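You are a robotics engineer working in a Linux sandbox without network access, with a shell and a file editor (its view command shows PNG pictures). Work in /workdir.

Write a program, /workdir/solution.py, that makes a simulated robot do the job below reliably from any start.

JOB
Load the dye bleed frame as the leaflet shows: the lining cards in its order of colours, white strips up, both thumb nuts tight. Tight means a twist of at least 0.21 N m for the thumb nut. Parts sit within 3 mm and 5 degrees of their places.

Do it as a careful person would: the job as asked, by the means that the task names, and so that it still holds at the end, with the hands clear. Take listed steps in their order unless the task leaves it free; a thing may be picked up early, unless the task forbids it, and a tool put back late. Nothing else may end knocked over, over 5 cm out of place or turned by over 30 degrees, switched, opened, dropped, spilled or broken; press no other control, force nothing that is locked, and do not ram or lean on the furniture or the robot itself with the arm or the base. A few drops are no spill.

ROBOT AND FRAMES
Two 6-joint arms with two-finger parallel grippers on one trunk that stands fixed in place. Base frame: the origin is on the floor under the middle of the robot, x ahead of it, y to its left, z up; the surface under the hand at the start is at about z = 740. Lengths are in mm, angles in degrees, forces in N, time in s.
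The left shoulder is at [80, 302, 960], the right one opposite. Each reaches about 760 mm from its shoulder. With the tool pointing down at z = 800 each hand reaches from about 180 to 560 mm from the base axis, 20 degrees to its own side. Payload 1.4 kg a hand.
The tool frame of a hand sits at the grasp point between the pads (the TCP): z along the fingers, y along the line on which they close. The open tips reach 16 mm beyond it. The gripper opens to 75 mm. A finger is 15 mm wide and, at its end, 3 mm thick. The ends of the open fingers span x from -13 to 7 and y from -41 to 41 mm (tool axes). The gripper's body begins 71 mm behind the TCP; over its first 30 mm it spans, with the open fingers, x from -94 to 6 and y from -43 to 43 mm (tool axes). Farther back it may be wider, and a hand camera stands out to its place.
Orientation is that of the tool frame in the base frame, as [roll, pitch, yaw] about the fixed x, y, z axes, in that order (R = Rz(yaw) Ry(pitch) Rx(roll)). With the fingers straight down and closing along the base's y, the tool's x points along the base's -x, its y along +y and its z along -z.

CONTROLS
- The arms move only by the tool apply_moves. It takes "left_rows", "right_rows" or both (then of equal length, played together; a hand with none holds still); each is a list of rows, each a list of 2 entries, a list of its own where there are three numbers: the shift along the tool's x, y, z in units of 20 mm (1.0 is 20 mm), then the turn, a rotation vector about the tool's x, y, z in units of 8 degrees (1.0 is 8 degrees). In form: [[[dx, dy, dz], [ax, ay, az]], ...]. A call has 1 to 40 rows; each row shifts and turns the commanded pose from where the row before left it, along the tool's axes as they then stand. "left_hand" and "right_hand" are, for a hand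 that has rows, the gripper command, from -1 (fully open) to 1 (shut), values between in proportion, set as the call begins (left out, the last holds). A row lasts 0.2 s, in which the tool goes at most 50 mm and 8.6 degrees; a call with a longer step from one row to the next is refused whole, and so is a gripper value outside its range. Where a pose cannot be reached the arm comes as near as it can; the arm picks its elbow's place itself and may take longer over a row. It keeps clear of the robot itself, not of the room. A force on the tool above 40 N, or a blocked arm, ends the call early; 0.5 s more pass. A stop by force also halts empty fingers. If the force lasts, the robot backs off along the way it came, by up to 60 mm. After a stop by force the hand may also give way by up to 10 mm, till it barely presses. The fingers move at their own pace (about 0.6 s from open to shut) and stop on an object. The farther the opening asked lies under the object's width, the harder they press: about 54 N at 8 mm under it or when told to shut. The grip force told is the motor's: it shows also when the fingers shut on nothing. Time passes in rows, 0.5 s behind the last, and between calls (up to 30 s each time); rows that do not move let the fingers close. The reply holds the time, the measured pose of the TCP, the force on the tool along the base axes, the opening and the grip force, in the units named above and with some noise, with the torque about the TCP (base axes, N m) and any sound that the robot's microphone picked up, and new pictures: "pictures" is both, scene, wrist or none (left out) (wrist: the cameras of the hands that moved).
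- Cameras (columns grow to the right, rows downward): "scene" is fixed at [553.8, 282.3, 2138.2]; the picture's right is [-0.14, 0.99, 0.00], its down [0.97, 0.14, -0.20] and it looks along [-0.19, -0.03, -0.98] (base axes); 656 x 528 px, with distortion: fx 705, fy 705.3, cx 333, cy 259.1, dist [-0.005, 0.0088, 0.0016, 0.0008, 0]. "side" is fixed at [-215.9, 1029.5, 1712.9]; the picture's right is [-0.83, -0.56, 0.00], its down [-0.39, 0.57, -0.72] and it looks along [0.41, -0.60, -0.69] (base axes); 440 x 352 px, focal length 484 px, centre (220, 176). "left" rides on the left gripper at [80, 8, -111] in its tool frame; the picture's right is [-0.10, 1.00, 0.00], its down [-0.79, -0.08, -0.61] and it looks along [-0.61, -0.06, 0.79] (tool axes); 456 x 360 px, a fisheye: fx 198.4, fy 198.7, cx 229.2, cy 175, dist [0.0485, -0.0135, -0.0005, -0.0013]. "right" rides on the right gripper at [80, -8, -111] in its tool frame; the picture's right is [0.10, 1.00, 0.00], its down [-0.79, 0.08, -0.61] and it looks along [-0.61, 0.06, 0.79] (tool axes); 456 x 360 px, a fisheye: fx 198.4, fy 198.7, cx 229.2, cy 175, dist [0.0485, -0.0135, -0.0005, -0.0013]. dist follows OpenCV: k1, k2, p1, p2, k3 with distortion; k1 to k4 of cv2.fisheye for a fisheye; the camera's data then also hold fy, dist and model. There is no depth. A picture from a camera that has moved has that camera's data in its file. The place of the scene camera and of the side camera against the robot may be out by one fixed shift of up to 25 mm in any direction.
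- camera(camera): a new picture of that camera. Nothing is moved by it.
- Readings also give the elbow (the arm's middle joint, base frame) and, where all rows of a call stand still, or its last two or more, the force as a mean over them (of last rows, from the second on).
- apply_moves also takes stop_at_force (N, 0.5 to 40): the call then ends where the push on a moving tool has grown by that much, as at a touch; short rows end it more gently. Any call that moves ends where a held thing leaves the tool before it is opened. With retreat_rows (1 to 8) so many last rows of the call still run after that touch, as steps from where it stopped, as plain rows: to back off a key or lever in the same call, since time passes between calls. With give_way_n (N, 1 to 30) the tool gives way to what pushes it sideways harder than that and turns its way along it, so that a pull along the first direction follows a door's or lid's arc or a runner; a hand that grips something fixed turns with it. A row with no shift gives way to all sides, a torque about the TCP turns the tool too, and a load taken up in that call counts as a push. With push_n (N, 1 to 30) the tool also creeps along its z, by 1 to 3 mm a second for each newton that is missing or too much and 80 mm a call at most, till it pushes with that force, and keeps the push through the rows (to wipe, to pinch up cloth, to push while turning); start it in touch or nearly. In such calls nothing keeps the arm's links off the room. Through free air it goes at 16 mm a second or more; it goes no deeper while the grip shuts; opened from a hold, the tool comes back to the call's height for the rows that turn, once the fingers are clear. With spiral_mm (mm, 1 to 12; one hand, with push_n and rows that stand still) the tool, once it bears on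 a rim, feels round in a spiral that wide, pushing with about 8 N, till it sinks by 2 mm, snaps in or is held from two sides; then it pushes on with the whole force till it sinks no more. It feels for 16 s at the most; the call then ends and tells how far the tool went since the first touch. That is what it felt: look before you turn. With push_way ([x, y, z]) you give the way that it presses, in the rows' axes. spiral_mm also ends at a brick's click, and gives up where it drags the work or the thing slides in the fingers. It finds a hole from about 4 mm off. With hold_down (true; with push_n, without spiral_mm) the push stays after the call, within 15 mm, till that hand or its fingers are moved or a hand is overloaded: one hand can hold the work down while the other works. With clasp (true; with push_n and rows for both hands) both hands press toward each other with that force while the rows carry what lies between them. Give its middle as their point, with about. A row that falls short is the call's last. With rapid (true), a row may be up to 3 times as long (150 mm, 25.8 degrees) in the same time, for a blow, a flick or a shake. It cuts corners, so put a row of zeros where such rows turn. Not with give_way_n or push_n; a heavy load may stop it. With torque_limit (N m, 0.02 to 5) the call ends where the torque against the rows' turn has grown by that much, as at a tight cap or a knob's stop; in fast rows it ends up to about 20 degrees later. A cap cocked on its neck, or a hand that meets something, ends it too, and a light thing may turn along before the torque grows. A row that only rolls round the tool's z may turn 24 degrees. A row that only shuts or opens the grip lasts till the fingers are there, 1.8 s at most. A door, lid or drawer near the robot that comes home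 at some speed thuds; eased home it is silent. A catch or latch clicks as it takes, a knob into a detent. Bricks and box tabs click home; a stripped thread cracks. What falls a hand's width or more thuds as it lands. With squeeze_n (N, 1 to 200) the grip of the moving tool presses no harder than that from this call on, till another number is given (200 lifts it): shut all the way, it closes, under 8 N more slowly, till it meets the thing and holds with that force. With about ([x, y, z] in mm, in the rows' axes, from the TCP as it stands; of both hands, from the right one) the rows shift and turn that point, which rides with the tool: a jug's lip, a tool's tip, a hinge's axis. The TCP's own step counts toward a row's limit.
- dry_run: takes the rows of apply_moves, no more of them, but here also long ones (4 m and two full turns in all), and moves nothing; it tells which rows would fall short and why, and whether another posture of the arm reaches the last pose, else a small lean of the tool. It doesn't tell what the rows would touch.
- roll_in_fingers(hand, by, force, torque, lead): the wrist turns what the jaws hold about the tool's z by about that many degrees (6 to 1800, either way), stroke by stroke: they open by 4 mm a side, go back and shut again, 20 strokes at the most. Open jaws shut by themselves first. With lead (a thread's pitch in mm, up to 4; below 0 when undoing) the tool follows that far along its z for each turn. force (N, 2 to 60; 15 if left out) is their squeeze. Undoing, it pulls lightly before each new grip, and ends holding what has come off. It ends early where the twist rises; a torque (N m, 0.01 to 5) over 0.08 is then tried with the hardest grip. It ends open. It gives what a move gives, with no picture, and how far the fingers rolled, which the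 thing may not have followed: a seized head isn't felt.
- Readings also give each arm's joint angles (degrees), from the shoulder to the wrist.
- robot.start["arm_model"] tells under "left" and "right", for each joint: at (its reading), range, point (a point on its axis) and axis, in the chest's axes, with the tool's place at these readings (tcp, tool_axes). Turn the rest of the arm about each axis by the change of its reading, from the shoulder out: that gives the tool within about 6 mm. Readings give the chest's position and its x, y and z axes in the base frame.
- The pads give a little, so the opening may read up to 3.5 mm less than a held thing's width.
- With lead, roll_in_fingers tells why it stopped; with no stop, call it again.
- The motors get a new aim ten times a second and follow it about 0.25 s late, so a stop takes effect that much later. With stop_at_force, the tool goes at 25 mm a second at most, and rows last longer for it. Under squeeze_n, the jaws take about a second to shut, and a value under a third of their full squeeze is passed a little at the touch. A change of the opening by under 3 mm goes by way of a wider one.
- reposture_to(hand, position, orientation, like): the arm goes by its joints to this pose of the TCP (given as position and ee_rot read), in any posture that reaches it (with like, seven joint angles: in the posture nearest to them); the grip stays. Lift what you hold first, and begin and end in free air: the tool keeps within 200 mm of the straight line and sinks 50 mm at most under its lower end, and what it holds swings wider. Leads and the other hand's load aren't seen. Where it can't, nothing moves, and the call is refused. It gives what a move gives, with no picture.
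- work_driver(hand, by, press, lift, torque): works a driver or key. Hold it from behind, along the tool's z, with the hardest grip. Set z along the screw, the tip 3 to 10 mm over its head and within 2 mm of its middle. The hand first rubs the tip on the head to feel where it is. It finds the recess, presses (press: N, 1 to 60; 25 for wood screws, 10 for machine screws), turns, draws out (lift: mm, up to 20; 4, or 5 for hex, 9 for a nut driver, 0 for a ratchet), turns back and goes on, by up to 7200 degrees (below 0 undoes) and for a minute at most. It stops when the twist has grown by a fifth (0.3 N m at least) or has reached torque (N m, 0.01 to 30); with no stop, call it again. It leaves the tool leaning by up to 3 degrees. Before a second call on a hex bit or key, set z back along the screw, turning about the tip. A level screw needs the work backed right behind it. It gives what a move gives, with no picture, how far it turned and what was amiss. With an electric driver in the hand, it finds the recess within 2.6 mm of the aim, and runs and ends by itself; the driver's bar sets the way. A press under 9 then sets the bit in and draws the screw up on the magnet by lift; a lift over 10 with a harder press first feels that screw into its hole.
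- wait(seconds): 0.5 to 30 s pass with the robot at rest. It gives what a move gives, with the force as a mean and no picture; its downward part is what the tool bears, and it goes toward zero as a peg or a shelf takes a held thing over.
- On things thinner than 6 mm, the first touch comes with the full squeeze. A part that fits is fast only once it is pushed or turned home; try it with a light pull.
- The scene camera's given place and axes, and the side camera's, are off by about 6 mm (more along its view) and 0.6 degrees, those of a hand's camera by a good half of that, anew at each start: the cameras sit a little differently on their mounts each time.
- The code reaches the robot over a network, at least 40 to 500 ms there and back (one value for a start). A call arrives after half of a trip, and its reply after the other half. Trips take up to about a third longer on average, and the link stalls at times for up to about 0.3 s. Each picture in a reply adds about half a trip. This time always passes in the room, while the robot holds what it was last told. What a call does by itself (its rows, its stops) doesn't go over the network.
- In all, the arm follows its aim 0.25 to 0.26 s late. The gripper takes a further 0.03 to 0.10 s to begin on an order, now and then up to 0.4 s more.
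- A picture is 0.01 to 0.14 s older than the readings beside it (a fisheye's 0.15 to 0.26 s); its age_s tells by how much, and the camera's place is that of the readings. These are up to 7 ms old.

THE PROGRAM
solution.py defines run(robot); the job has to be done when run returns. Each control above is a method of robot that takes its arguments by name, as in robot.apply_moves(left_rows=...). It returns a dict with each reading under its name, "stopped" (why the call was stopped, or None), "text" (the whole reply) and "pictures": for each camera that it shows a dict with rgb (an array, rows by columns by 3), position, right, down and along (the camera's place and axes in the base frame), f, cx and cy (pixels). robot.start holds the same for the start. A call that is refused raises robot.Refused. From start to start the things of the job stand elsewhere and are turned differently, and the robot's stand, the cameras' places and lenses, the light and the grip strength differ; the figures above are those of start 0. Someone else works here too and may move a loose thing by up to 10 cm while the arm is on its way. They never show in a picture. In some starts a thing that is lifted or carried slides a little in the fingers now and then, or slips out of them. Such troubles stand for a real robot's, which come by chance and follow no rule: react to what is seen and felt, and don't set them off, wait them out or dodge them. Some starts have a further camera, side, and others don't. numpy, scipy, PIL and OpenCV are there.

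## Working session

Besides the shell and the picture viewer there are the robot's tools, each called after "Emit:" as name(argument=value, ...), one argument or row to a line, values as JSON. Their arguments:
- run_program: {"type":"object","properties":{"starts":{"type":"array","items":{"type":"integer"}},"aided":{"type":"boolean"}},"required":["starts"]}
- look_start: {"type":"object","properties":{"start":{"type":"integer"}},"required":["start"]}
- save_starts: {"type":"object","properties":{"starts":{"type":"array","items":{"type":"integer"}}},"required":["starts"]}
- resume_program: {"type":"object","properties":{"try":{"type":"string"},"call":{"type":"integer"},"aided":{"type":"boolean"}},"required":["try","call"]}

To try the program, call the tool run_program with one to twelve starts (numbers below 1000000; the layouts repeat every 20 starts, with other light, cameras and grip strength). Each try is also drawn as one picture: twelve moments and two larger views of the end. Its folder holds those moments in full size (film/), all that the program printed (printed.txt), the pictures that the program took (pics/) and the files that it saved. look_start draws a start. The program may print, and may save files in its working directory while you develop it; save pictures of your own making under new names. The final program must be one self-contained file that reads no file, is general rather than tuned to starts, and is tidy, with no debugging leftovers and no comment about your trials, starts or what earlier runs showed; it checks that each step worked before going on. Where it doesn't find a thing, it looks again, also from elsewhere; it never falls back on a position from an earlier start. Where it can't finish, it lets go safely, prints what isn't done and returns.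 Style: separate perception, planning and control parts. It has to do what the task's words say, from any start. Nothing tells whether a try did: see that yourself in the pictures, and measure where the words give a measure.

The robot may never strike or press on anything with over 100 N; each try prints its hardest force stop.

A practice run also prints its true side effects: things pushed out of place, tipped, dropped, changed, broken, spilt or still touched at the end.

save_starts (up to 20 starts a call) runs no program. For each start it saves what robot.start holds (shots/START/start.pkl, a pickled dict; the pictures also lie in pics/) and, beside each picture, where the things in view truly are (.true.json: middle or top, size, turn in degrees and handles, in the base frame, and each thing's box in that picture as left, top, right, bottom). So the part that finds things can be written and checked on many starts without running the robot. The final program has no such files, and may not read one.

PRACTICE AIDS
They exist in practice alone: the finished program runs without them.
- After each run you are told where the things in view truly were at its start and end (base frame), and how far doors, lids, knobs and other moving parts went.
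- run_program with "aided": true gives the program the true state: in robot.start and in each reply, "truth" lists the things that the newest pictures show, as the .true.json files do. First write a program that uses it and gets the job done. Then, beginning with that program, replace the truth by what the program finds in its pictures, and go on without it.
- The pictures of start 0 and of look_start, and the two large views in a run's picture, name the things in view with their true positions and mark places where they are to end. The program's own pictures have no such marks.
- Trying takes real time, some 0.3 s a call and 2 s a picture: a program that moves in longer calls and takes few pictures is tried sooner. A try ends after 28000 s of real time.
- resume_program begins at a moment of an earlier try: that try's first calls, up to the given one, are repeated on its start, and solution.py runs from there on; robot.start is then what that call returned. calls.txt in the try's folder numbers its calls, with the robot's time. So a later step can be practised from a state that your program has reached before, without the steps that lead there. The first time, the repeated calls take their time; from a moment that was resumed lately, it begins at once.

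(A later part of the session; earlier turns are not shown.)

Emit:
run_program(
  starts=[5001,5003,5004,5005,5006,5007,5008,5009,5012,5013,5016,5019],
  aided=true,
)

```text
start 5001: the program ran to its end; ended at 1102 s after 646 calls; force stops 0; side effects: none; picture: runs/029_start5001/film.png
truly, at the start (base frame, mm): frame base middle [560.0, 324.0, 783.0], turned 112.0 degrees; red lining card middle [505.0, -123.0, 753.0], turned -98.0 degrees; acrylic plate middle [398.0, 499.0, 755.0], turned -95.0 degrees; green lining card middle [421.0, 0.0, 753.0], turned -98.0 degrees; acrylic plate middle [407.0, 609.0, 755.0], turned -95.0 degrees; yellow lining card middle [520.0, -14.0, 753.0], turned -98.0 degrees; acrylic plate middle [498.0, 491.0, 755.0], turned -95.0 degrees; acrylic plate middle [597.0, 483.0, 755.0], turned -95.0 degrees; purple lining card middle [406.0, -109.0, 753.0], turned -98.0 degrees; guide pin middle [446.0, 327.0, 774.0], turned -102.0 degrees; guide pin middle [437.0, 284.0, 774.0], turned -102.0 degrees; guide pin middle [427.0, 241.0, 774.0], turned -102.0 degrees; acrylic plate middle [507.0, 601.0, 755.0], turned -95.0 degrees; guide pin middle [418.0, 198.0, 774.0], turned -102.0 degrees; brass washer middle [393.0, 302.0, 753.0], turned -102.0 degrees; brass washer middle [380.0, 243.0, 753.0], turned -102.0 degrees
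truly, at the end (base frame, mm): frame base middle [560.0, 324.0, 783.0], turned 112.0 degrees; red lining card middle [560.0, 323.0, 765.0], turned 112.0 degrees; acrylic plate middle [558.0, 324.0, 761.0], turned 112.0 degrees; green lining card middle [560.0, 323.0, 774.0], turned -68.0 degrees; acrylic plate middle [560.0, 323.0, 770.0], turned 112.0 degrees; yellow lining card middle [560.0, 323.0, 783.0], turned -68.0 degrees; acrylic plate middle [561.0, 324.0, 778.0], turned 112.0 degrees; acrylic plate middle [561.0, 324.0, 796.0], turned 112.0 degrees; purple lining card middle [562.0, 324.0, 792.0], turned -69.0 degrees; guide pin middle [602.0, 312.0, 774.0], turned -143.0 degrees; guide pin middle [537.0, 286.0, 774.0], turned -172.0 degrees; guide pin middle [517.0, 336.0, 774.0], turned -127.0 degrees; acrylic plate middle [561.0, 324.0, 787.0], turned 111.0 degrees; guide pin middle [583.0, 362.0, 774.0], turned -99.0 degrees; brass washer middle [392.0, 302.0, 753.0], turned -102.0 degrees; brass washer middle [380.0, 243.0, 753.0], turned -102.0 degrees
Trouble: the green card is not where it was.
Trouble: the top plate cannot be gripped.
Trouble: the top plate cannot be gripped.
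Trouble: the top plate cannot be gripped.
Trouble: the top plate cannot be gripped.
Trouble: the top plate cannot be gripped.
Trouble: the top plate cannot be gripped.
Trouble: the top plate cannot be gripped.
Trouble: the top plate cannot be gripped.

start 5003: the program ran to its end; ended at 1816 s after 1187 calls; force stops 0; side effects: none; picture: runs/029_start5003/film.png
truly, at the start (base frame, mm): frame base middle [516.0, 321.0, 783.0], turned 104.0 degrees; red lining card middle [477.0, -133.0, 753.0], turned -93.0 degrees; acrylic plate middle [367.0, 543.0, 755.0], turned -103.0 degrees; green lining card middle [384.0, -17.0, 753.0], turned -93.0 degrees; acrylic plate middle [392.0, 650.0, 755.0], turned -103.0 degrees; yellow lining card middle [484.0, -23.0, 753.0], turned -93.0 degrees; acrylic plate middle [465.0, 520.0, 755.0], turned -103.0 degrees; acrylic plate middle [562.0, 498.0, 755.0], turned -103.0 degrees; purple lining card middle [377.0, -127.0, 753.0], turned -93.0 degrees; guide pin middle [400.0, 331.0, 774.0], turned -89.0 degrees; guide pin middle [401.0, 287.0, 774.0], turned -89.0 degrees; guide pin middle [401.0, 243.0, 774.0], turned -89.0 degrees; acrylic plate middle [490.0, 627.0, 755.0], turned -103.0 degrees; guide pin middle [402.0, 199.0, 774.0], turned -89.0 degrees; brass washer middle [354.0, 294.0, 753.0], turned -89.0 degrees; brass washer middle [355.0, 234.0, 753.0], turned -89.0 degrees
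truly, at the end (base frame, mm): frame base middle [516.0, 321.0, 783.0], turned 103.0 degrees; red lining card middle [517.0, 321.0, 765.0], turned -77.0 degrees; acrylic plate middle [516.0, 321.0, 761.0], turned 103.0 degrees; green lining card middle [516.0, 322.0, 774.0], turned -77.0 degrees; acrylic plate middle [516.0, 322.0, 779.0], turned 103.0 degrees; yellow lining card middle [516.0, 322.0, 783.0], turned -77.0 degrees; acrylic plate middle [517.0, 321.0, 770.0], turned 103.0 degrees; acrylic plate middle [515.0, 322.0, 797.0], turned 103.0 degrees; purple lining card middle [515.0, 322.0, 792.0], turned -77.0 degrees; guide pin middle [544.0, 355.0, 774.0], turned -91.0 degrees; guide pin middle [476.0, 340.0, 774.0], turned -136.0 degrees; guide pin middle [488.0, 287.0, 774.0], turned -16.0 degrees; acrylic plate middle [515.0, 321.0, 788.0], turned 103.0 degrees; guide pin middle [556.0, 303.0, 774.0], turned -47.0 degrees; brass washer middle [506.0, 363.0, 809.0], turned -77.0 degrees; brass washer middle [525.0, 279.0, 809.0], turned -111.0 degrees
The frame is loaded and both thumb nuts are tight.

start 5004: the program ran to its end; ended at 2170 s after 1507 calls; force stops 0; side effects: none; picture: runs/029_start5004/film.png
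truly, at the start (base frame, mm): frame base middle [598.0, 219.0, 783.0], turned -60.0 degrees; red lining card middle [495.0, -161.0, 753.0], turned -94.0 degrees; acrylic plate middle [379.0, 388.0, 755.0], turned -89.0 degrees; green lining card middle [404.0, -44.0, 753.0], turned -94.0 degrees; acrylic plate middle [378.0, 498.0, 755.0], turned -89.0 degrees; yellow lining card middle [503.0, -51.0, 753.0], turned -94.0 degrees; acrylic plate middle [479.0, 389.0, 755.0], turned -89.0 degrees; acrylic plate middle [579.0, 389.0, 755.0], turned -89.0 degrees; purple lining card middle [395.0, -154.0, 753.0], turned -94.0 degrees; guide pin middle [466.0, 214.0, 774.0], turned -92.0 degrees; guide pin middle [464.0, 170.0, 774.0], turned -92.0 degrees; guide pin middle [463.0, 126.0, 774.0], turned -92.0 degrees; acrylic plate middle [478.0, 499.0, 755.0], turned -89.0 degrees; guide pin middle [461.0, 82.0, 774.0], turned -92.0 degrees; brass washer middle [417.0, 179.0, 753.0], turned -92.0 degrees; brass washer middle [415.0, 119.0, 753.0], turned -92.0 degrees
truly, at the end (base frame, mm): frame base middle [598.0, 219.0, 783.0], turned -60.0 degrees; red lining card middle [598.0, 219.0, 765.0], turned 120.0 degrees; acrylic plate middle [599.0, 219.0, 761.0], turned 120.0 degrees; green lining card middle [599.0, 219.0, 774.0], turned -60.0 degrees; acrylic plate middle [599.0, 219.0, 770.0], turned 120.0 degrees; yellow lining card middle [598.0, 217.0, 783.0], turned -61.0 degrees; acrylic plate middle [597.0, 217.0, 779.0], turned 119.0 degrees; acrylic plate middle [599.0, 218.0, 797.0], turned 120.0 degrees; purple lining card middle [599.0, 219.0, 792.0], turned -60.0 degrees; guide pin middle [554.0, 225.0, 774.0], turned 74.0 degrees; guide pin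 middle [615.0, 260.0, 774.0], turned 0.0 degrees; guide pin middle [581.0, 177.0, 774.0], turned -4.0 degrees; acrylic plate middle [599.0, 219.0, 788.0], turned 120.0 degrees; guide pin middle [642.0, 213.0, 774.0], turned -76.0 degrees; brass washer middle [577.0, 256.0, 809.0], turned -90.0 degrees; brass washer middle [620.0, 182.0, 809.0], turned -105.0 degrees
The frame is loaded and both thumb nuts are tight.

start 5005: the program ran to its end; ended at 1748 s after 1105 calls; force stops 0; side effects: none; picture: runs/029_start5005/film.png
truly, at the start (base frame, mm): frame base middle [473.0, 126.0, 783.0], turned -91.0 degrees; red lining card middle [378.0, -199.0, 753.0], turned -96.0 degrees; acrylic plate middle [305.0, 395.0, 755.0], turned -95.0 degrees; green lining card middle [291.0, -79.0, 753.0], turned -96.0 degrees; acrylic plate middle [315.0, 505.0, 755.0], turned -95.0 degrees; yellow lining card middle [390.0, -90.0, 753.0], turned -96.0 degrees; acrylic plate middle [404.0, 386.0, 755.0], turned -95.0 degrees; acrylic plate middle [504.0, 377.0, 755.0], turned -95.0 degrees; purple lining card middle [278.0, -188.0, 753.0], turned -96.0 degrees; guide pin middle [302.0, 250.0, 774.0], turned -89.0 degrees; guide pin middle [303.0, 206.0, 774.0], turned -89.0 degrees; guide pin middle [304.0, 162.0, 774.0], turned -89.0 degrees; acrylic plate middle [414.0, 496.0, 755.0], turned -95.0 degrees; guide pin middle [305.0, 118.0, 774.0], turned -89.0 degrees; brass washer middle [256.0, 213.0, 753.0], turned -89.0 degrees; brass washer middle [257.0, 153.0, 753.0], turned -89.0 degrees
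truly, at the end (base frame, mm): frame base middle [473.0, 126.0, 783.0], turned -92.0 degrees; red lining card middle [474.0, 126.0, 765.0], turned -90.0 degrees; acrylic plate middle [473.0, 126.0, 761.0], turned 88.0 degrees; green lining card middle [473.0, 125.0, 774.0], turned -90.0 degrees; acrylic plate middle [474.0, 126.0, 770.0], turned 89.0 degrees; yellow lining card middle [476.0, 126.0, 783.0], turned -91.0 degrees; acrylic plate middle [475.0, 125.0, 779.0], turned 89.0 degrees; acrylic plate middle [475.0, 125.0, 796.0], turned 90.0 degrees; purple lining card middle [473.0, 126.0, 792.0], turned -90.0 degrees; guide pin middle [438.0, 155.0, 774.0], turned 77.0 degrees; guide pin middle [509.0, 153.0, 774.0], turned 179.0 degrees; guide pin middle [508.0, 98.0, 774.0], turned 32.0 degrees; acrylic plate middle [472.0, 126.0, 788.0], turned 90.0 degrees; guide pin middle [437.0, 101.0, 774.0], turned -104.0 degrees; brass washer middle [471.0, 83.0, 809.0], turned 150.0 degrees; brass washer middle [474.0, 169.0, 809.0], turned -31.0 degrees
Trouble: the pin is not where it was.
Trouble: the washer is not where it was.
The frame is loaded and both thumb nuts are tight.

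start 5006: the program ran to its end; ended at 1879 s after 1205 calls; force stops 0; side effects: none; picture: runs/029_start5006/film.png
truly, at the start (base frame, mm): frame base middle [534.0, 281.0, 783.0], turned -39.0 degrees; red lining card middle [535.0, -137.0, 753.0], turned -90.0 degrees; acrylic plate middle [346.0, 543.0, 755.0], turned -104.0 degrees; green lining card middle [435.0, -27.0, 753.0], turned -90.0 degrees; acrylic plate middle [372.0, 649.0, 755.0], turned -104.0 degrees; yellow lining card middle [535.0, -27.0, 753.0], turned -90.0 degrees; acrylic plate middle [443.0, 518.0, 755.0], turned -104.0 degrees; acrylic plate middle [540.0, 494.0, 755.0], turned -104.0 degrees; purple lining card middle [435.0, -137.0, 753.0], turned -90.0 degrees; guide pin middle [411.0, 285.0, 774.0], turned -92.0 degrees; guide pin middle [409.0, 241.0, 774.0], turned -92.0 degrees; guide pin middle [408.0, 197.0, 774.0], turned -92.0 degrees; acrylic plate middle [469.0, 625.0, 755.0], turned -104.0 degrees; guide pin middle [407.0, 153.0, 774.0], turned -92.0 degrees; brass washer middle [363.0, 251.0, 753.0], turned -92.0 degrees; brass washer middle [361.0, 191.0, 753.0], turned -92.0 degrees
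truly, at the end (base frame, mm): frame base middle [533.0, 280.0, 783.0], turned -39.0 degrees; red lining card middle [533.0, 281.0, 765.0], turned 142.0 degrees; acrylic plate middle [534.0, 280.0, 761.0], turned 142.0 degrees; green lining card middle [533.0, 280.0, 774.0], turned -39.0 degrees; acrylic plate middle [533.0, 280.0, 779.0], turned 141.0 degrees; yellow lining card middle [533.0, 281.0, 783.0], turned -38.0 degrees; acrylic plate middle [532.0, 280.0, 770.0], turned 142.0 degrees; acrylic plate middle [533.0, 280.0, 788.0], turned 141.0 degrees; purple lining card middle [533.0, 280.0, 792.0], turned -39.0 degrees; guide pin middle [491.0, 270.0, 774.0], turned 97.0 degrees; guide pin middle [534.0, 325.0, 774.0], turned -144.0 degrees; guide pin middle [532.0, 236.0, 774.0], turned 21.0 degrees; acrylic plate middle [533.0, 281.0, 797.0], turned 142.0 degrees; guide pin middle [576.0, 291.0, 774.0], turned -99.0 degrees; brass washer middle [500.0, 307.0, 809.0], turned -99.0 degrees; brass washer middle [567.0, 253.0, 809.0], turned -97.0 degrees
Trouble: the green card cannot be gripped.
Trouble: the yellow card cannot be gripped.
The frame is loaded and both thumb nuts are tight.

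start 5007: the program ran to its end; ended at 2091 s after 1341 calls; force stops 0; side effects: none; picture: runs/029_start5007/film.png
truly, at the start (base frame, mm): frame base middle [601.0, 268.0, 783.0], turned 83.0 degrees; red lining card middle [479.0, -111.0, 753.0], turned -94.0 degrees; acrylic plate middle [413.0, 523.0, 755.0], turned -102.0 degrees; green lining card middle [387.0, 6.0, 753.0], turned -94.0 degrees; acrylic plate middle [435.0, 630.0, 755.0], turned -102.0 degrees; yellow lining card middle [487.0, -1.0, 753.0], turned -94.0 degrees; acrylic plate middle [511.0, 502.0, 755.0], turned -102.0 degrees; acrylic plate middle [609.0, 482.0, 755.0], turned -102.0 degrees; purple lining card middle [379.0, -103.0, 753.0], turned -94.0 degrees; guide pin middle [470.0, 278.0, 774.0], turned -87.0 degrees; guide pin middle [472.0, 234.0, 774.0], turned -87.0 degrees; guide pin middle [475.0, 190.0, 774.0], turned -87.0 degrees; acrylic plate middle [533.0, 610.0, 755.0], turned -102.0 degrees; guide pin middle [477.0, 146.0, 774.0], turned -87.0 degrees; brass washer middle [425.0, 239.0, 753.0], turned -87.0 degrees; brass washer middle [428.0, 179.0, 753.0], turned -87.0 degrees
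truly, at the end (base frame, mm): frame base middle [601.0, 268.0, 783.0], turned 83.0 degrees; acrylic plate middle [601.0, 269.0, 761.0], turned -97.0 degrees; green lining card middle [600.0, 268.0, 774.0], turned 82.0 degrees; acrylic plate middle [600.0, 269.0, 779.0], turned -97.0 degrees; yellow lining card middle [600.0, 269.0, 783.0], turned -97.0 degrees; acrylic plate middle [601.0, 269.0, 770.0], turned -97.0 degrees; acrylic plate middle [599.0, 268.0, 797.0], turned -97.0 degrees; purple lining card middle [603.0, 268.0, 792.0], turned 83.0 degrees; guide pin middle [569.0, 299.0, 774.0], turned 4.0 degrees; guide pin middle [639.0, 291.0, 774.0], turned -22.0 degrees; guide pin middle [562.0, 246.0, 774.0], turned -41.0 degrees; acrylic plate middle [601.0, 269.0, 788.0], turned -98.0 degrees; guide pin middle [633.0, 237.0, 774.0], turned -53.0 degrees; brass washer middle [607.0, 311.0, 809.0], turned -97.0 degrees; brass washer middle [596.0, 226.0, 809.0], turned -97.0 degrees; pressure plate middle [601.0, 268.0, 803.0], turned 83.0 degrees
The frame is loaded and both thumb nuts are tight.

start 5008: the program ran to its end; ended at 1816 s after 1203 calls; force stops 0; side effects: none; picture: runs/029_start5008/film.png
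truly, at the start (base frame, mm): frame base middle [497.0, 118.0, 783.0], turned 78.0 degrees; red lining card middle [428.0, -169.0, 753.0], turned -98.0 degrees; acrylic plate middle [353.0, 461.0, 755.0], turned -86.0 degrees; green lining card middle [345.0, -46.0, 753.0], turned -98.0 degrees; acrylic plate middle [345.0, 571.0, 755.0], turned -86.0 degrees; yellow lining card middle [444.0, -60.0, 753.0], turned -98.0 degrees; acrylic plate middle [452.0, 468.0, 755.0], turned -86.0 degrees; acrylic plate middle [552.0, 475.0, 755.0], turned -86.0 degrees; purple lining card middle [329.0, -155.0, 753.0], turned -98.0 degrees; guide pin middle [393.0, 280.0, 774.0], turned -90.0 degrees; guide pin middle [393.0, 236.0, 774.0], turned -90.0 degrees; guide pin middle [393.0, 192.0, 774.0], turned -90.0 degrees; acrylic plate middle [444.0, 578.0, 755.0], turned -86.0 degrees; guide pin middle [393.0, 148.0, 774.0], turned -90.0 degrees; brass washer middle [346.0, 243.0, 753.0], turned -90.0 degrees; brass washer middle [346.0, 183.0, 753.0], turned -90.0 degrees
truly, at the end (base frame, mm): frame base middle [497.0, 119.0, 783.0], turned 78.0 degrees; red lining card middle [497.0, 118.0, 765.0], turned 78.0 degrees; acrylic plate middle [497.0, 118.0, 761.0], turned 78.0 degrees; green lining card middle [498.0, 117.0, 774.0], turned -103.0 degrees; acrylic plate middle [497.0, 118.0, 770.0], turned 78.0 degrees; yellow lining card middle [498.0, 117.0, 783.0], turned -102.0 degrees; acrylic plate middle [498.0, 118.0, 779.0], turned 77.0 degrees; acrylic plate middle [496.0, 118.0, 797.0], turned 77.0 degrees; purple lining card middle [497.0, 118.0, 792.0], turned -102.0 degrees; guide pin middle [469.0, 152.0, 774.0], turned -162.0 degrees; guide pin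 middle [537.0, 137.0, 774.0], turned -117.0 degrees; guide pin middle [457.0, 100.0, 774.0], turned -43.0 degrees; acrylic plate middle [497.0, 118.0, 788.0], turned 77.0 degrees; guide pin middle [525.0, 84.0, 774.0], turned -59.0 degrees; brass washer middle [506.0, 161.0, 809.0], turned -102.0 degrees; brass washer middle [488.0, 77.0, 809.0], turned -133.0 degrees
The frame is loaded and both thumb nuts are tight.

start 5009: the program ran to its end; ended at 2350 s after 1403 calls; force stops 0; side effects: none; picture: runs/029_start5009/film.png
truly, at the start (base frame, mm): frame base middle [596.0, 193.0, 783.0], turned 89.0 degrees; red lining card middle [493.0, -117.0, 753.0], turned -88.0 degrees; acrylic plate middle [441.0, 424.0, 755.0], turned -72.0 degrees; green lining card middle [388.0, -11.0, 753.0], turned -88.0 degrees; acrylic plate middle [408.0, 528.0, 755.0], turned -72.0 degrees; yellow lining card middle [488.0, -7.0, 753.0], turned -88.0 degrees; acrylic plate middle [536.0, 454.0, 755.0], turned -72.0 degrees; acrylic plate middle [632.0, 484.0, 755.0], turned -72.0 degrees; purple lining card middle [393.0, -121.0, 753.0], turned -88.0 degrees; guide pin middle [479.0, 299.0, 774.0], turned -87.0 degrees; guide pin middle [481.0, 256.0, 774.0], turned -87.0 degrees; guide pin middle [484.0, 212.0, 774.0], turned -87.0 degrees; acrylic plate middle [503.0, 559.0, 755.0], turned -72.0 degrees; guide pin middle [486.0, 168.0, 774.0], turned -87.0 degrees; brass washer middle [434.0, 261.0, 753.0], turned -87.0 degrees; brass washer middle [437.0, 201.0, 753.0], turned -87.0 degrees
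truly, at the end (base frame, mm): frame base middle [596.0, 193.0, 783.0], turned 89.0 degrees; acrylic plate middle [595.0, 193.0, 761.0], turned -92.0 degrees; green lining card middle [595.0, 194.0, 774.0], turned -91.0 degrees; acrylic plate middle [595.0, 192.0, 770.0], turned 88.0 degrees; yellow lining card middle [596.0, 194.0, 783.0], turned -91.0 degrees; acrylic plate middle [596.0, 193.0, 779.0], turned -91.0 degrees; acrylic plate middle [595.0, 194.0, 797.0], turned -91.0 degrees; purple lining card middle [595.0, 193.0, 792.0], turned -91.0 degrees; guide pin middle [561.0, 221.0, 774.0], turned -2.0 degrees; guide pin middle [631.0, 219.0, 774.0], turned -15.0 degrees; guide pin middle [560.0, 167.0, 774.0], turned -13.0 degrees; acrylic plate middle [597.0, 193.0, 788.0], turned 89.0 degrees; guide pin middle [630.0, 165.0, 774.0], turned -122.0 degrees; brass washer middle [596.0, 236.0, 809.0], turned -91.0 degrees; brass washer middle [595.0, 150.0, 809.0], turned -121.0 degrees; pressure plate middle [595.0, 194.0, 803.0], turned -91.0 degrees
Trouble: the thumb nut is not where it was.
The frame is loaded and both thumb nuts are tight.

start 5012: the program ran to its end; ended at 2234 s after 1266 calls; force stops 0; side effects: none; picture: runs/029_start5012/film.png
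truly, at the start (base frame, mm): frame base middle [550.0, 184.0, 783.0], turned 46.0 degrees; red lining card middle [477.0, -94.0, 753.0], turned -93.0 degrees; acrylic plate middle [365.0, 481.0, 755.0], turned -77.0 degrees; green lining card middle [383.0, 21.0, 753.0], turned -93.0 degrees; acrylic plate middle [340.0, 588.0, 755.0], turned -77.0 degrees; yellow lining card middle [482.0, 16.0, 753.0], turned -93.0 degrees; acrylic plate middle [462.0, 504.0, 755.0], turned -77.0 degrees; acrylic plate middle [560.0, 526.0, 755.0], turned -77.0 degrees; purple lining card middle [377.0, -89.0, 753.0], turned -93.0 degrees; guide pin middle [404.0, 298.0, 774.0], turned -90.0 degrees; guide pin middle [404.0, 254.0, 774.0], turned -90.0 degrees; guide pin middle [403.0, 210.0, 774.0], turned -90.0 degrees; acrylic plate middle [438.0, 611.0, 755.0], turned -77.0 degrees; guide pin middle [403.0, 166.0, 774.0], turned -90.0 degrees; brass washer middle [357.0, 262.0, 753.0], turned -90.0 degrees; brass washer middle [356.0, 202.0, 753.0], turned -90.0 degrees
truly, at the end (base frame, mm): frame base middle [550.0, 184.0, 783.0], turned 46.0 degrees; acrylic plate middle [550.0, 183.0, 761.0], turned -135.0 degrees; green lining card middle [550.0, 184.0, 774.0], turned 46.0 degrees; acrylic plate middle [551.0, 183.0, 770.0], turned -135.0 degrees; yellow lining card middle [550.0, 184.0, 783.0], turned 45.0 degrees; acrylic plate middle [550.0, 184.0, 779.0], turned -134.0 degrees; acrylic plate middle [550.0, 184.0, 797.0], turned -134.0 degrees; purple lining card middle [551.0, 183.0, 792.0], turned 46.0 degrees; guide pin middle [544.0, 227.0, 774.0], turned -33.0 degrees; guide pin middle [594.0, 178.0, 774.0], turned 2.0 degrees; guide pin middle [506.0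, 189.0, 774.0], turned -75.0 degrees; acrylic plate middle [550.0, 183.0, 788.0], turned -134.0 degrees; guide pin middle [556.0, 140.0, 774.0], turned -90.0 degrees; brass washer middle [580.0, 215.0, 809.0], turned -104.0 degrees; brass washer middle [520.0, 153.0, 809.0], turned -104.0 degrees; pressure plate middle [549.0, 184.0, 803.0], turned 45.0 degrees
The frame is loaded and both thumb nuts are tight.

start 5013: the program ran to its end; ended at 2360 s after 1212 calls; force stops 0; side effects: none; picture: runs/029_start5013/film.png
truly, at the start (base frame, mm): frame base middle [523.0, 276.0, 783.0], turned -158.0 degrees; red lining card middle [459.0, -145.0, 753.0], turned -80.0 degrees; acrylic plate middle [354.0, 429.0, 755.0], turned -86.0 degrees; green lining card middle [341.0, -53.0, 753.0], turned -80.0 degrees; acrylic plate middle [347.0, 539.0, 755.0], turned -86.0 degrees; yellow lining card middle [440.0, -37.0, 753.0], turned -80.0 degrees; acrylic plate middle [453.0, 436.0, 755.0], turned -86.0 degrees; acrylic plate middle [553.0, 442.0, 755.0], turned -86.0 degrees; purple lining card middle [360.0, -162.0, 753.0], turned -80.0 degrees; guide pin middle [386.0, 238.0, 774.0], turned -94.0 degrees; guide pin middle [383.0, 194.0, 774.0], turned -94.0 degrees; guide pin middle [380.0, 150.0, 774.0], turned -94.0 degrees; acrylic plate middle [446.0, 545.0, 755.0], turned -86.0 degrees; guide pin middle [377.0, 107.0, 774.0], turned -94.0 degrees; brass washer middle [337.0, 205.0, 753.0], turned -94.0 degrees; brass washer middle [333.0, 146.0, 753.0], turned -94.0 degrees
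truly, at the end (base frame, mm): frame base middle [523.0, 276.0, 783.0], turned -158.0 degrees; acrylic plate middle [523.0, 276.0, 761.0], turned -158.0 degrees; green lining card middle [523.0, 276.0, 774.0], turned 20.0 degrees; acrylic plate middle [524.0, 275.0, 770.0], turned -160.0 degrees; yellow lining card middle [524.0, 274.0, 783.0], turned 21.0 degrees; acrylic plate middle [524.0, 275.0, 779.0], turned -160.0 degrees; acrylic plate middle [523.0, 277.0, 797.0], turned -159.0 degrees; purple lining card middle [523.0, 277.0, 792.0], turned 21.0 degrees; guide pin middle [535.0, 319.0, 774.0], turned -22.0 degrees; guide pin middle [561.0, 252.0, 774.0], turned 100.0 degrees; guide pin middle [485.0, 299.0, 774.0], turned -69.0 degrees; acrylic plate middle [524.0, 274.0, 788.0], turned -160.0 degrees; guide pin middle [511.0, 233.0, 774.0], turned -26.0 degrees; brass washer middle [563.0, 292.0, 809.0], turned -100.0 degrees; brass washer middle [483.0, 261.0, 809.0], turned -120.0 degrees; pressure plate middle [523.0, 276.0, 803.0], turned 21.0 degrees
Trouble: the pin does not go in as it was held.
The frame is loaded and both thumb nuts are tight.

start 5016: the program ran to its end; ended at 1995 s after 1210 calls; force stops 0; side effects: none; picture: runs/029_start5016/film.png
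truly, at the start (base frame, mm): frame base middle [542.0, 142.0, 783.0], turned 74.0 degrees; red lining card middle [473.0, -180.0, 753.0], turned -94.0 degrees; acrylic plate middle [393.0, 436.0, 755.0], turned -90.0 degrees; green lining card middle [380.0, -64.0, 753.0], turned -94.0 degrees; acrylic plate middle [394.0, 546.0, 755.0], turned -90.0 degrees; yellow lining card middle [480.0, -71.0, 753.0], turned -94.0 degrees; acrylic plate middle [493.0, 435.0, 755.0], turned -90.0 degrees; acrylic plate middle [593.0, 435.0, 755.0], turned -90.0 degrees; purple lining card middle [373.0, -174.0, 753.0], turned -94.0 degrees; guide pin middle [390.0, 243.0, 774.0], turned -74.0 degrees; guide pin middle [402.0, 200.0, 774.0], turned -74.0 degrees; guide pin middle [414.0, 158.0, 774.0], turned -74.0 degrees; acrylic plate middle [494.0, 545.0, 755.0], turned -90.0 degrees; guide pin middle [426.0, 116.0, 774.0], turned -74.0 degrees; brass washer middle [355.0, 195.0, 753.0], turned -74.0 degrees; brass washer middle [371.0, 138.0, 753.0], turned -74.0 degrees
truly, at the end (base frame, mm): frame base middle [542.0, 142.0, 783.0], turned 74.0 degrees; acrylic plate middle [543.0, 141.0, 761.0], turned 74.0 degrees; green lining card middle [544.0, 141.0, 774.0], turned -106.0 degrees; acrylic plate middle [543.0, 141.0, 770.0], turned -106.0 degrees; yellow lining card middle [540.0, 142.0, 783.0], turned -106.0 degrees; acrylic plate middle [540.0, 142.0, 779.0], turned 74.0 degrees; acrylic plate middle [542.0, 142.0, 797.0], turned -106.0 degrees; purple lining card middle [543.0, 141.0, 792.0], turned -106.0 degrees; guide pin middle [515.0, 178.0, 774.0], turned -5.0 degrees; guide pin middle [584.0, 158.0, 774.0], turned -28.0 degrees; guide pin middle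 [500.0, 126.0, 774.0], turned -27.0 degrees; acrylic plate middle [542.0, 141.0, 788.0], turned -108.0 degrees; guide pin middle [569.0, 106.0, 774.0], turned -49.0 degrees; brass washer middle [554.0, 183.0, 809.0], turned -106.0 degrees; brass washer middle [530.0, 100.0, 809.0], turned -108.0 degrees; pressure plate middle [542.0, 142.0, 804.0], turned -106.0 degrees
The frame is loaded and both thumb nuts are tight.

start 5019: the program ran to its end; ended at 2005 s after 912 calls; force stops 0; side effects: none; picture: runs/029_start5019/film.png
truly, at the start (base frame, mm): frame base middle [565.0, 279.0, 783.0], turned 153.0 degrees; red lining card middle [529.0, -165.0, 753.0], turned -86.0 degrees; acrylic plate middle [408.0, 429.0, 755.0], turned -91.0 degrees; green lining card middle [422.0, -62.0, 753.0], turned -86.0 degrees; acrylic plate middle [409.0, 539.0, 755.0], turned -91.0 degrees; yellow lining card middle [522.0, -55.0, 753.0], turned -86.0 degrees; acrylic plate middle [508.0, 428.0, 755.0], turned -91.0 degrees; acrylic plate middle [608.0, 427.0, 755.0], turned -91.0 degrees; purple lining card middle [429.0, -172.0, 753.0], turned -86.0 degrees; guide pin middle [404.0, 302.0, 774.0], turned -90.0 degrees; guide pin middle [405.0, 258.0, 774.0], turned -90.0 degrees; guide pin middle [405.0, 214.0, 774.0], turned -90.0 degrees; acrylic plate middle [509.0, 538.0, 755.0], turned -91.0 degrees; guide pin middle [405.0, 170.0, 774.0], turned -90.0 degrees; brass washer middle [358.0, 265.0, 753.0], turned -90.0 degrees; brass washer middle [358.0, 205.0, 753.0], turned -90.0 degrees
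truly, at the end (base frame, mm): frame base middle [565.0, 279.0, 783.0], turned 153.0 degrees; red lining card middle [564.0, 278.0, 765.0], turned -26.0 degrees; acrylic plate middle [563.0, 278.0, 761.0], turned 153.0 degrees; green lining card middle [565.0, 279.0, 774.0], turned -27.0 degrees; acrylic plate middle [564.0, 277.0, 770.0], turned 153.0 degrees; yellow lining card middle [564.0, 279.0, 783.0], turned -26.0 degrees; acrylic plate middle [565.0, 279.0, 778.0], turned 153.0 degrees; acrylic plate middle [565.0, 280.0, 796.0], turned 154.0 degrees; purple lining card middle [563.0, 280.0, 792.0], turned -26.0 degrees; guide pin middle [525.0, 259.0, 774.0], turned 96.0 degrees; guide pin middle [556.0, 323.0, 774.0], turned -57.0 degrees; guide pin middle [573.0, 235.0, 774.0], turned 30.0 degrees; acrylic plate middle [564.0, 279.0, 787.0], turned 154.0 degrees; guide pin middle [605.0, 299.0, 774.0], turned -87.0 degrees; brass washer middle [358.0, 265.0, 753.0], turned -90.0 degrees; brass washer middle [358.0, 205.0, 753.0], turned -90.0 degrees
Trouble: the right arm was stopped: stopped in row 14 (right hand): the held thing left the tool; the commanded pose is now the measured one.
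Trouble: the top plate does not sit right.
Trouble: the top plate is not where it was.
Trouble: the top plate is not where it was.
Trouble: the top plate is not where it was.
Trouble: the top plate cannot be gripped.
Trouble: the top plate cannot be gripped.
Trouble: the top plate cannot be gripped.
Trouble: the top plate cannot be gripped.
```

```bash
cd /workdir; awk '/=== FILL 13/{f=1} f' runs/029_start5001/out.txt | cut -c1-230 | head -50; echo; grep -n "TROUBLE\|DRAW\|PUT" runs/029_start5001/out.txt | cut -c1-150
```

```text
 919.4 #587 === FILL 13 top plate
 931.4 #590     level top plate [ 8.13 -8.61  9.31  0.43 -0.42  0.62] sup 0.52 ev 28 z 21.3 v300
 931.4 #590     level top plate [ 1.3  -2.89  0.23 -0.73 -0.04  2.04] sup 0.74 ev 66 z 12.2 v301
 931.4 #590 DRAW right
 934.6 #592     level tray [10.08 -8.56  0.27 -0.27  1.07  0.07] sup 0.38 ev -48 z 0.3 v302
 934.6 #592     level tray [ 0.63 -2.05 -0.78 -0.18  0.36  2.06] sup 0.93 ev 496 z -0.8 v303
 942.8 #595     level tray [-0.59 -0.83 -0.88  0.13 -0.13  0.02] sup 0.85 ev 347 z -0.9 v304
 945.4 #597     settle True [ 0.12 -0.51  0.5  -0.18  0.27 -0.05]
 949.5 #599   shut 5.5 tips [5.88 5.89 9.45 9.46] [-1.7  0.1  1.4]
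 956.4 #602 pick left top plate [590.97 -92.42 749.38]
 956.4 #602 !!! TROUBLE the top plate cannot be gripped
 966.5 #605 survey [('tray', 487, 551, 0), ('tray', 452, -93, 0), ('pin t', 400, 266, 0), ('base', 550, 326, 0), ('washe', 382, 301, 12), ('washe', 370, 242, 12), ('top p', 552, -106, 12), ('thumb', 633, 137, 0), ('thumb', 583, 18
 966.5 #606 === FILL 13 top plate
 975.6 #608     level top plate [ 2.1  -8.15 13.81 -1.54  0.46 -0.03] sup 0.61 ev 29 z 25.8 v306
 975.6 #608     level top plate [ 0.98 -3.77 -0.14 -0.54 -0.09 -1.45] sup 0.86 ev 77 z 11.9 v307
 975.6 #608 pick left top plate [574.7  -97.51 750.71]
 975.6 #608 !!! TROUBLE the top plate cannot be gripped
 985.4 #611 survey [('tray', 492, 549, 0), ('tray', 452, -93, 0), ('pin t', 400, 266, 0), ('base', 550, 326, 0), ('washe', 382, 301, 12), ('washe', 370, 242, 12), ('top p', 552, -106, 12), ('thumb', 583, 184, 0), ('thumb', 633, 13
 985.4 #612 === FILL 13 top plate
 994.3 #614     level top plate [ 1.44 -7.82 14.37 -0.96  0.7  -0.41] sup 0.59 ev 29 z 26.4 v309
 994.3 #614     level top plate [ 0.88 -1.66  0.04 -0.53 -0.03 -1.38] sup 0.87 ev 82 z 12.0 v310
 994.3 #614 pick left top plate [574.33 -97.31 750.71]
 994.3 #614 !!! TROUBLE the top plate cannot be gripped
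1004.1 #617 survey [('tray', 492, 551, 0), ('tray', 452, -93, 0), ('pin t', 400, 266, 0), ('base', 550, 326, 0), ('washe', 382, 301, 12), ('washe', 370, 242, 12), ('top p', 552, -106, 12), ('thumb', 633, 137, 0), ('thumb', 582, 18
1004.1 #618 === FILL 13 top plate
1013.1 #620     level top plate [ 2.05 -8.26 14.09 -0.81  0.9  -0.81] sup 0.55 ev 25 z 26.1 v312
1013.1 #620     level top plate [ 0.93 -1.75 -0.02 -0.36 -0.02 -1.37] sup 0.88 ev 86 z 12.0 v313
1013.1 #620 pick left top plate [574.38 -97.39 750.71]
1013.1 #620 !!! TROUBLE the top plate cannot be gripped
1023.0 #623 survey [('tray', 492, 550, 0), ('tray', 452, -93, 0), ('pin t', 400, 266, 0), ('base', 550, 326, 0), ('washe', 382, 301, 12), ('washe', 370, 242, 12), ('top p', 552, -106, 12), ('thumb', 583, 184, 0), ('thumb', 633, 13
1023.0 #624 === FILL 13 top plate
1032.0 #626     level top plate [ 1.79 -8.52 13.51 -0.94  0.8  -1.03] sup 0.58 ev 29 z 25.5 v315
1032.0 #626     level top plate [ 0.62 -2.07 -0.26 -0.48 -0.03 -1.42] sup 0.86 ev 92 z 11.7 v316
1032.0 #626 pick left top plate [574.7  -97.82 750.71]
1032.0 #626 !!! TROUBLE the top plate cannot be gripped
1040.5 #628 survey [('tray', 492, 551, 0), ('tray', 452, -93, 0), ('pin t', 400, 266, 0), ('base', 550, 326, 0), ('washe', 382, 301, 12), ('washe', 370, 242, 12), ('top p', 552, -106, 12), ('thumb', 582, 184, 0), ('thumb', 633, 13
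1040.5 #629 === FILL 13 top plate
1049.6 #631     level top plate [ 2.7  -8.65 13.51 -0.95  0.94 -1.26] sup 0.61 ev 31 z 25.5 v318
1049.6 #631     level top plate [ 1.04 -2.08 -0.14 -0.62 -0.17 -1.35] sup 0.88 ev 94 z 11.9 v319
1049.6 #631 pick left top plate [574.75 -97.29 750.71]
1049.6 #631 !!! TROUBLE the top plate cannot be gripped
1058.2 #633 survey [('tray', 492, 551, 0), ('tray', 452, -93, 0), ('pin t', 400, 266, 0), ('base', 550, 326, 0), ('washe', 382, 301, 12), ('washe', 370, 242, 12), ('top p', 552, -106, 12), ('thumb', 583, 184, 0), ('thumb', 633, 13
1058.2 #634 === FILL 13 top plate
1067.2 #636     level top plate [ 1.64 -8.35 13.77 -1.01  0.85 -0.72] sup 0.59 ev 32 z 25.8 v321
1067.2 #636     level top plate [ 0.85 -2.3  -0.61 -0.59 -0.13 -1.3 ] sup 0.86 ev 87 z 11.4 v322
1067.2 #636 pick left top plate [574.96 -97.61 750.51]
1067.2 #636 !!! TROUBLE the top plate cannot be gripped
1075.7 #638 survey [('tray', 492, 550, 0), ('tray', 452, -93, 0), ('pin t', 400, 266, 0), ('base', 550, 326, 0), ('washe', 382, 301, 12), ('washe', 370, 242, 12), ('top p', 552, -106, 12), ('thumb', 633, 137, 0), ('thumb', 583, 18
1075.7 #639 === FILL 13 top plate
1084.6 #641     level top plate [ 1.53 -8.24 14.01 -0.88  0.72 -1.06] sup 0.59 ev 27 z 26.0 v324

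236: 395.3 #239 PUT down right 25
335: 541.6 #330 !!! TROUBLE the green card is not where it was
604: 931.4 #590 DRAW right
611: 956.4 #602 !!! TROUBLE the top plate cannot be gripped
617: 975.6 #608 !!! TROUBLE the top plate cannot be gripped
623: 994.3 #614 !!! TROUBLE the top plate cannot be gripped
629:1013.1 #620 !!! TROUBLE the top plate cannot be gripped
635:1032.0 #626 !!! TROUBLE the top plate cannot be gripped
641:1049.6 #631 !!! TROUBLE the top plate cannot be gripped
647:1067.2 #636 !!! TROUBLE the top plate cannot be gripped
653:1084.6 #641 !!! TROUBLE the top plate cannot be gripped
659:1102.2 #646 !!! TROUBLE the top plate cannot be gripped
```

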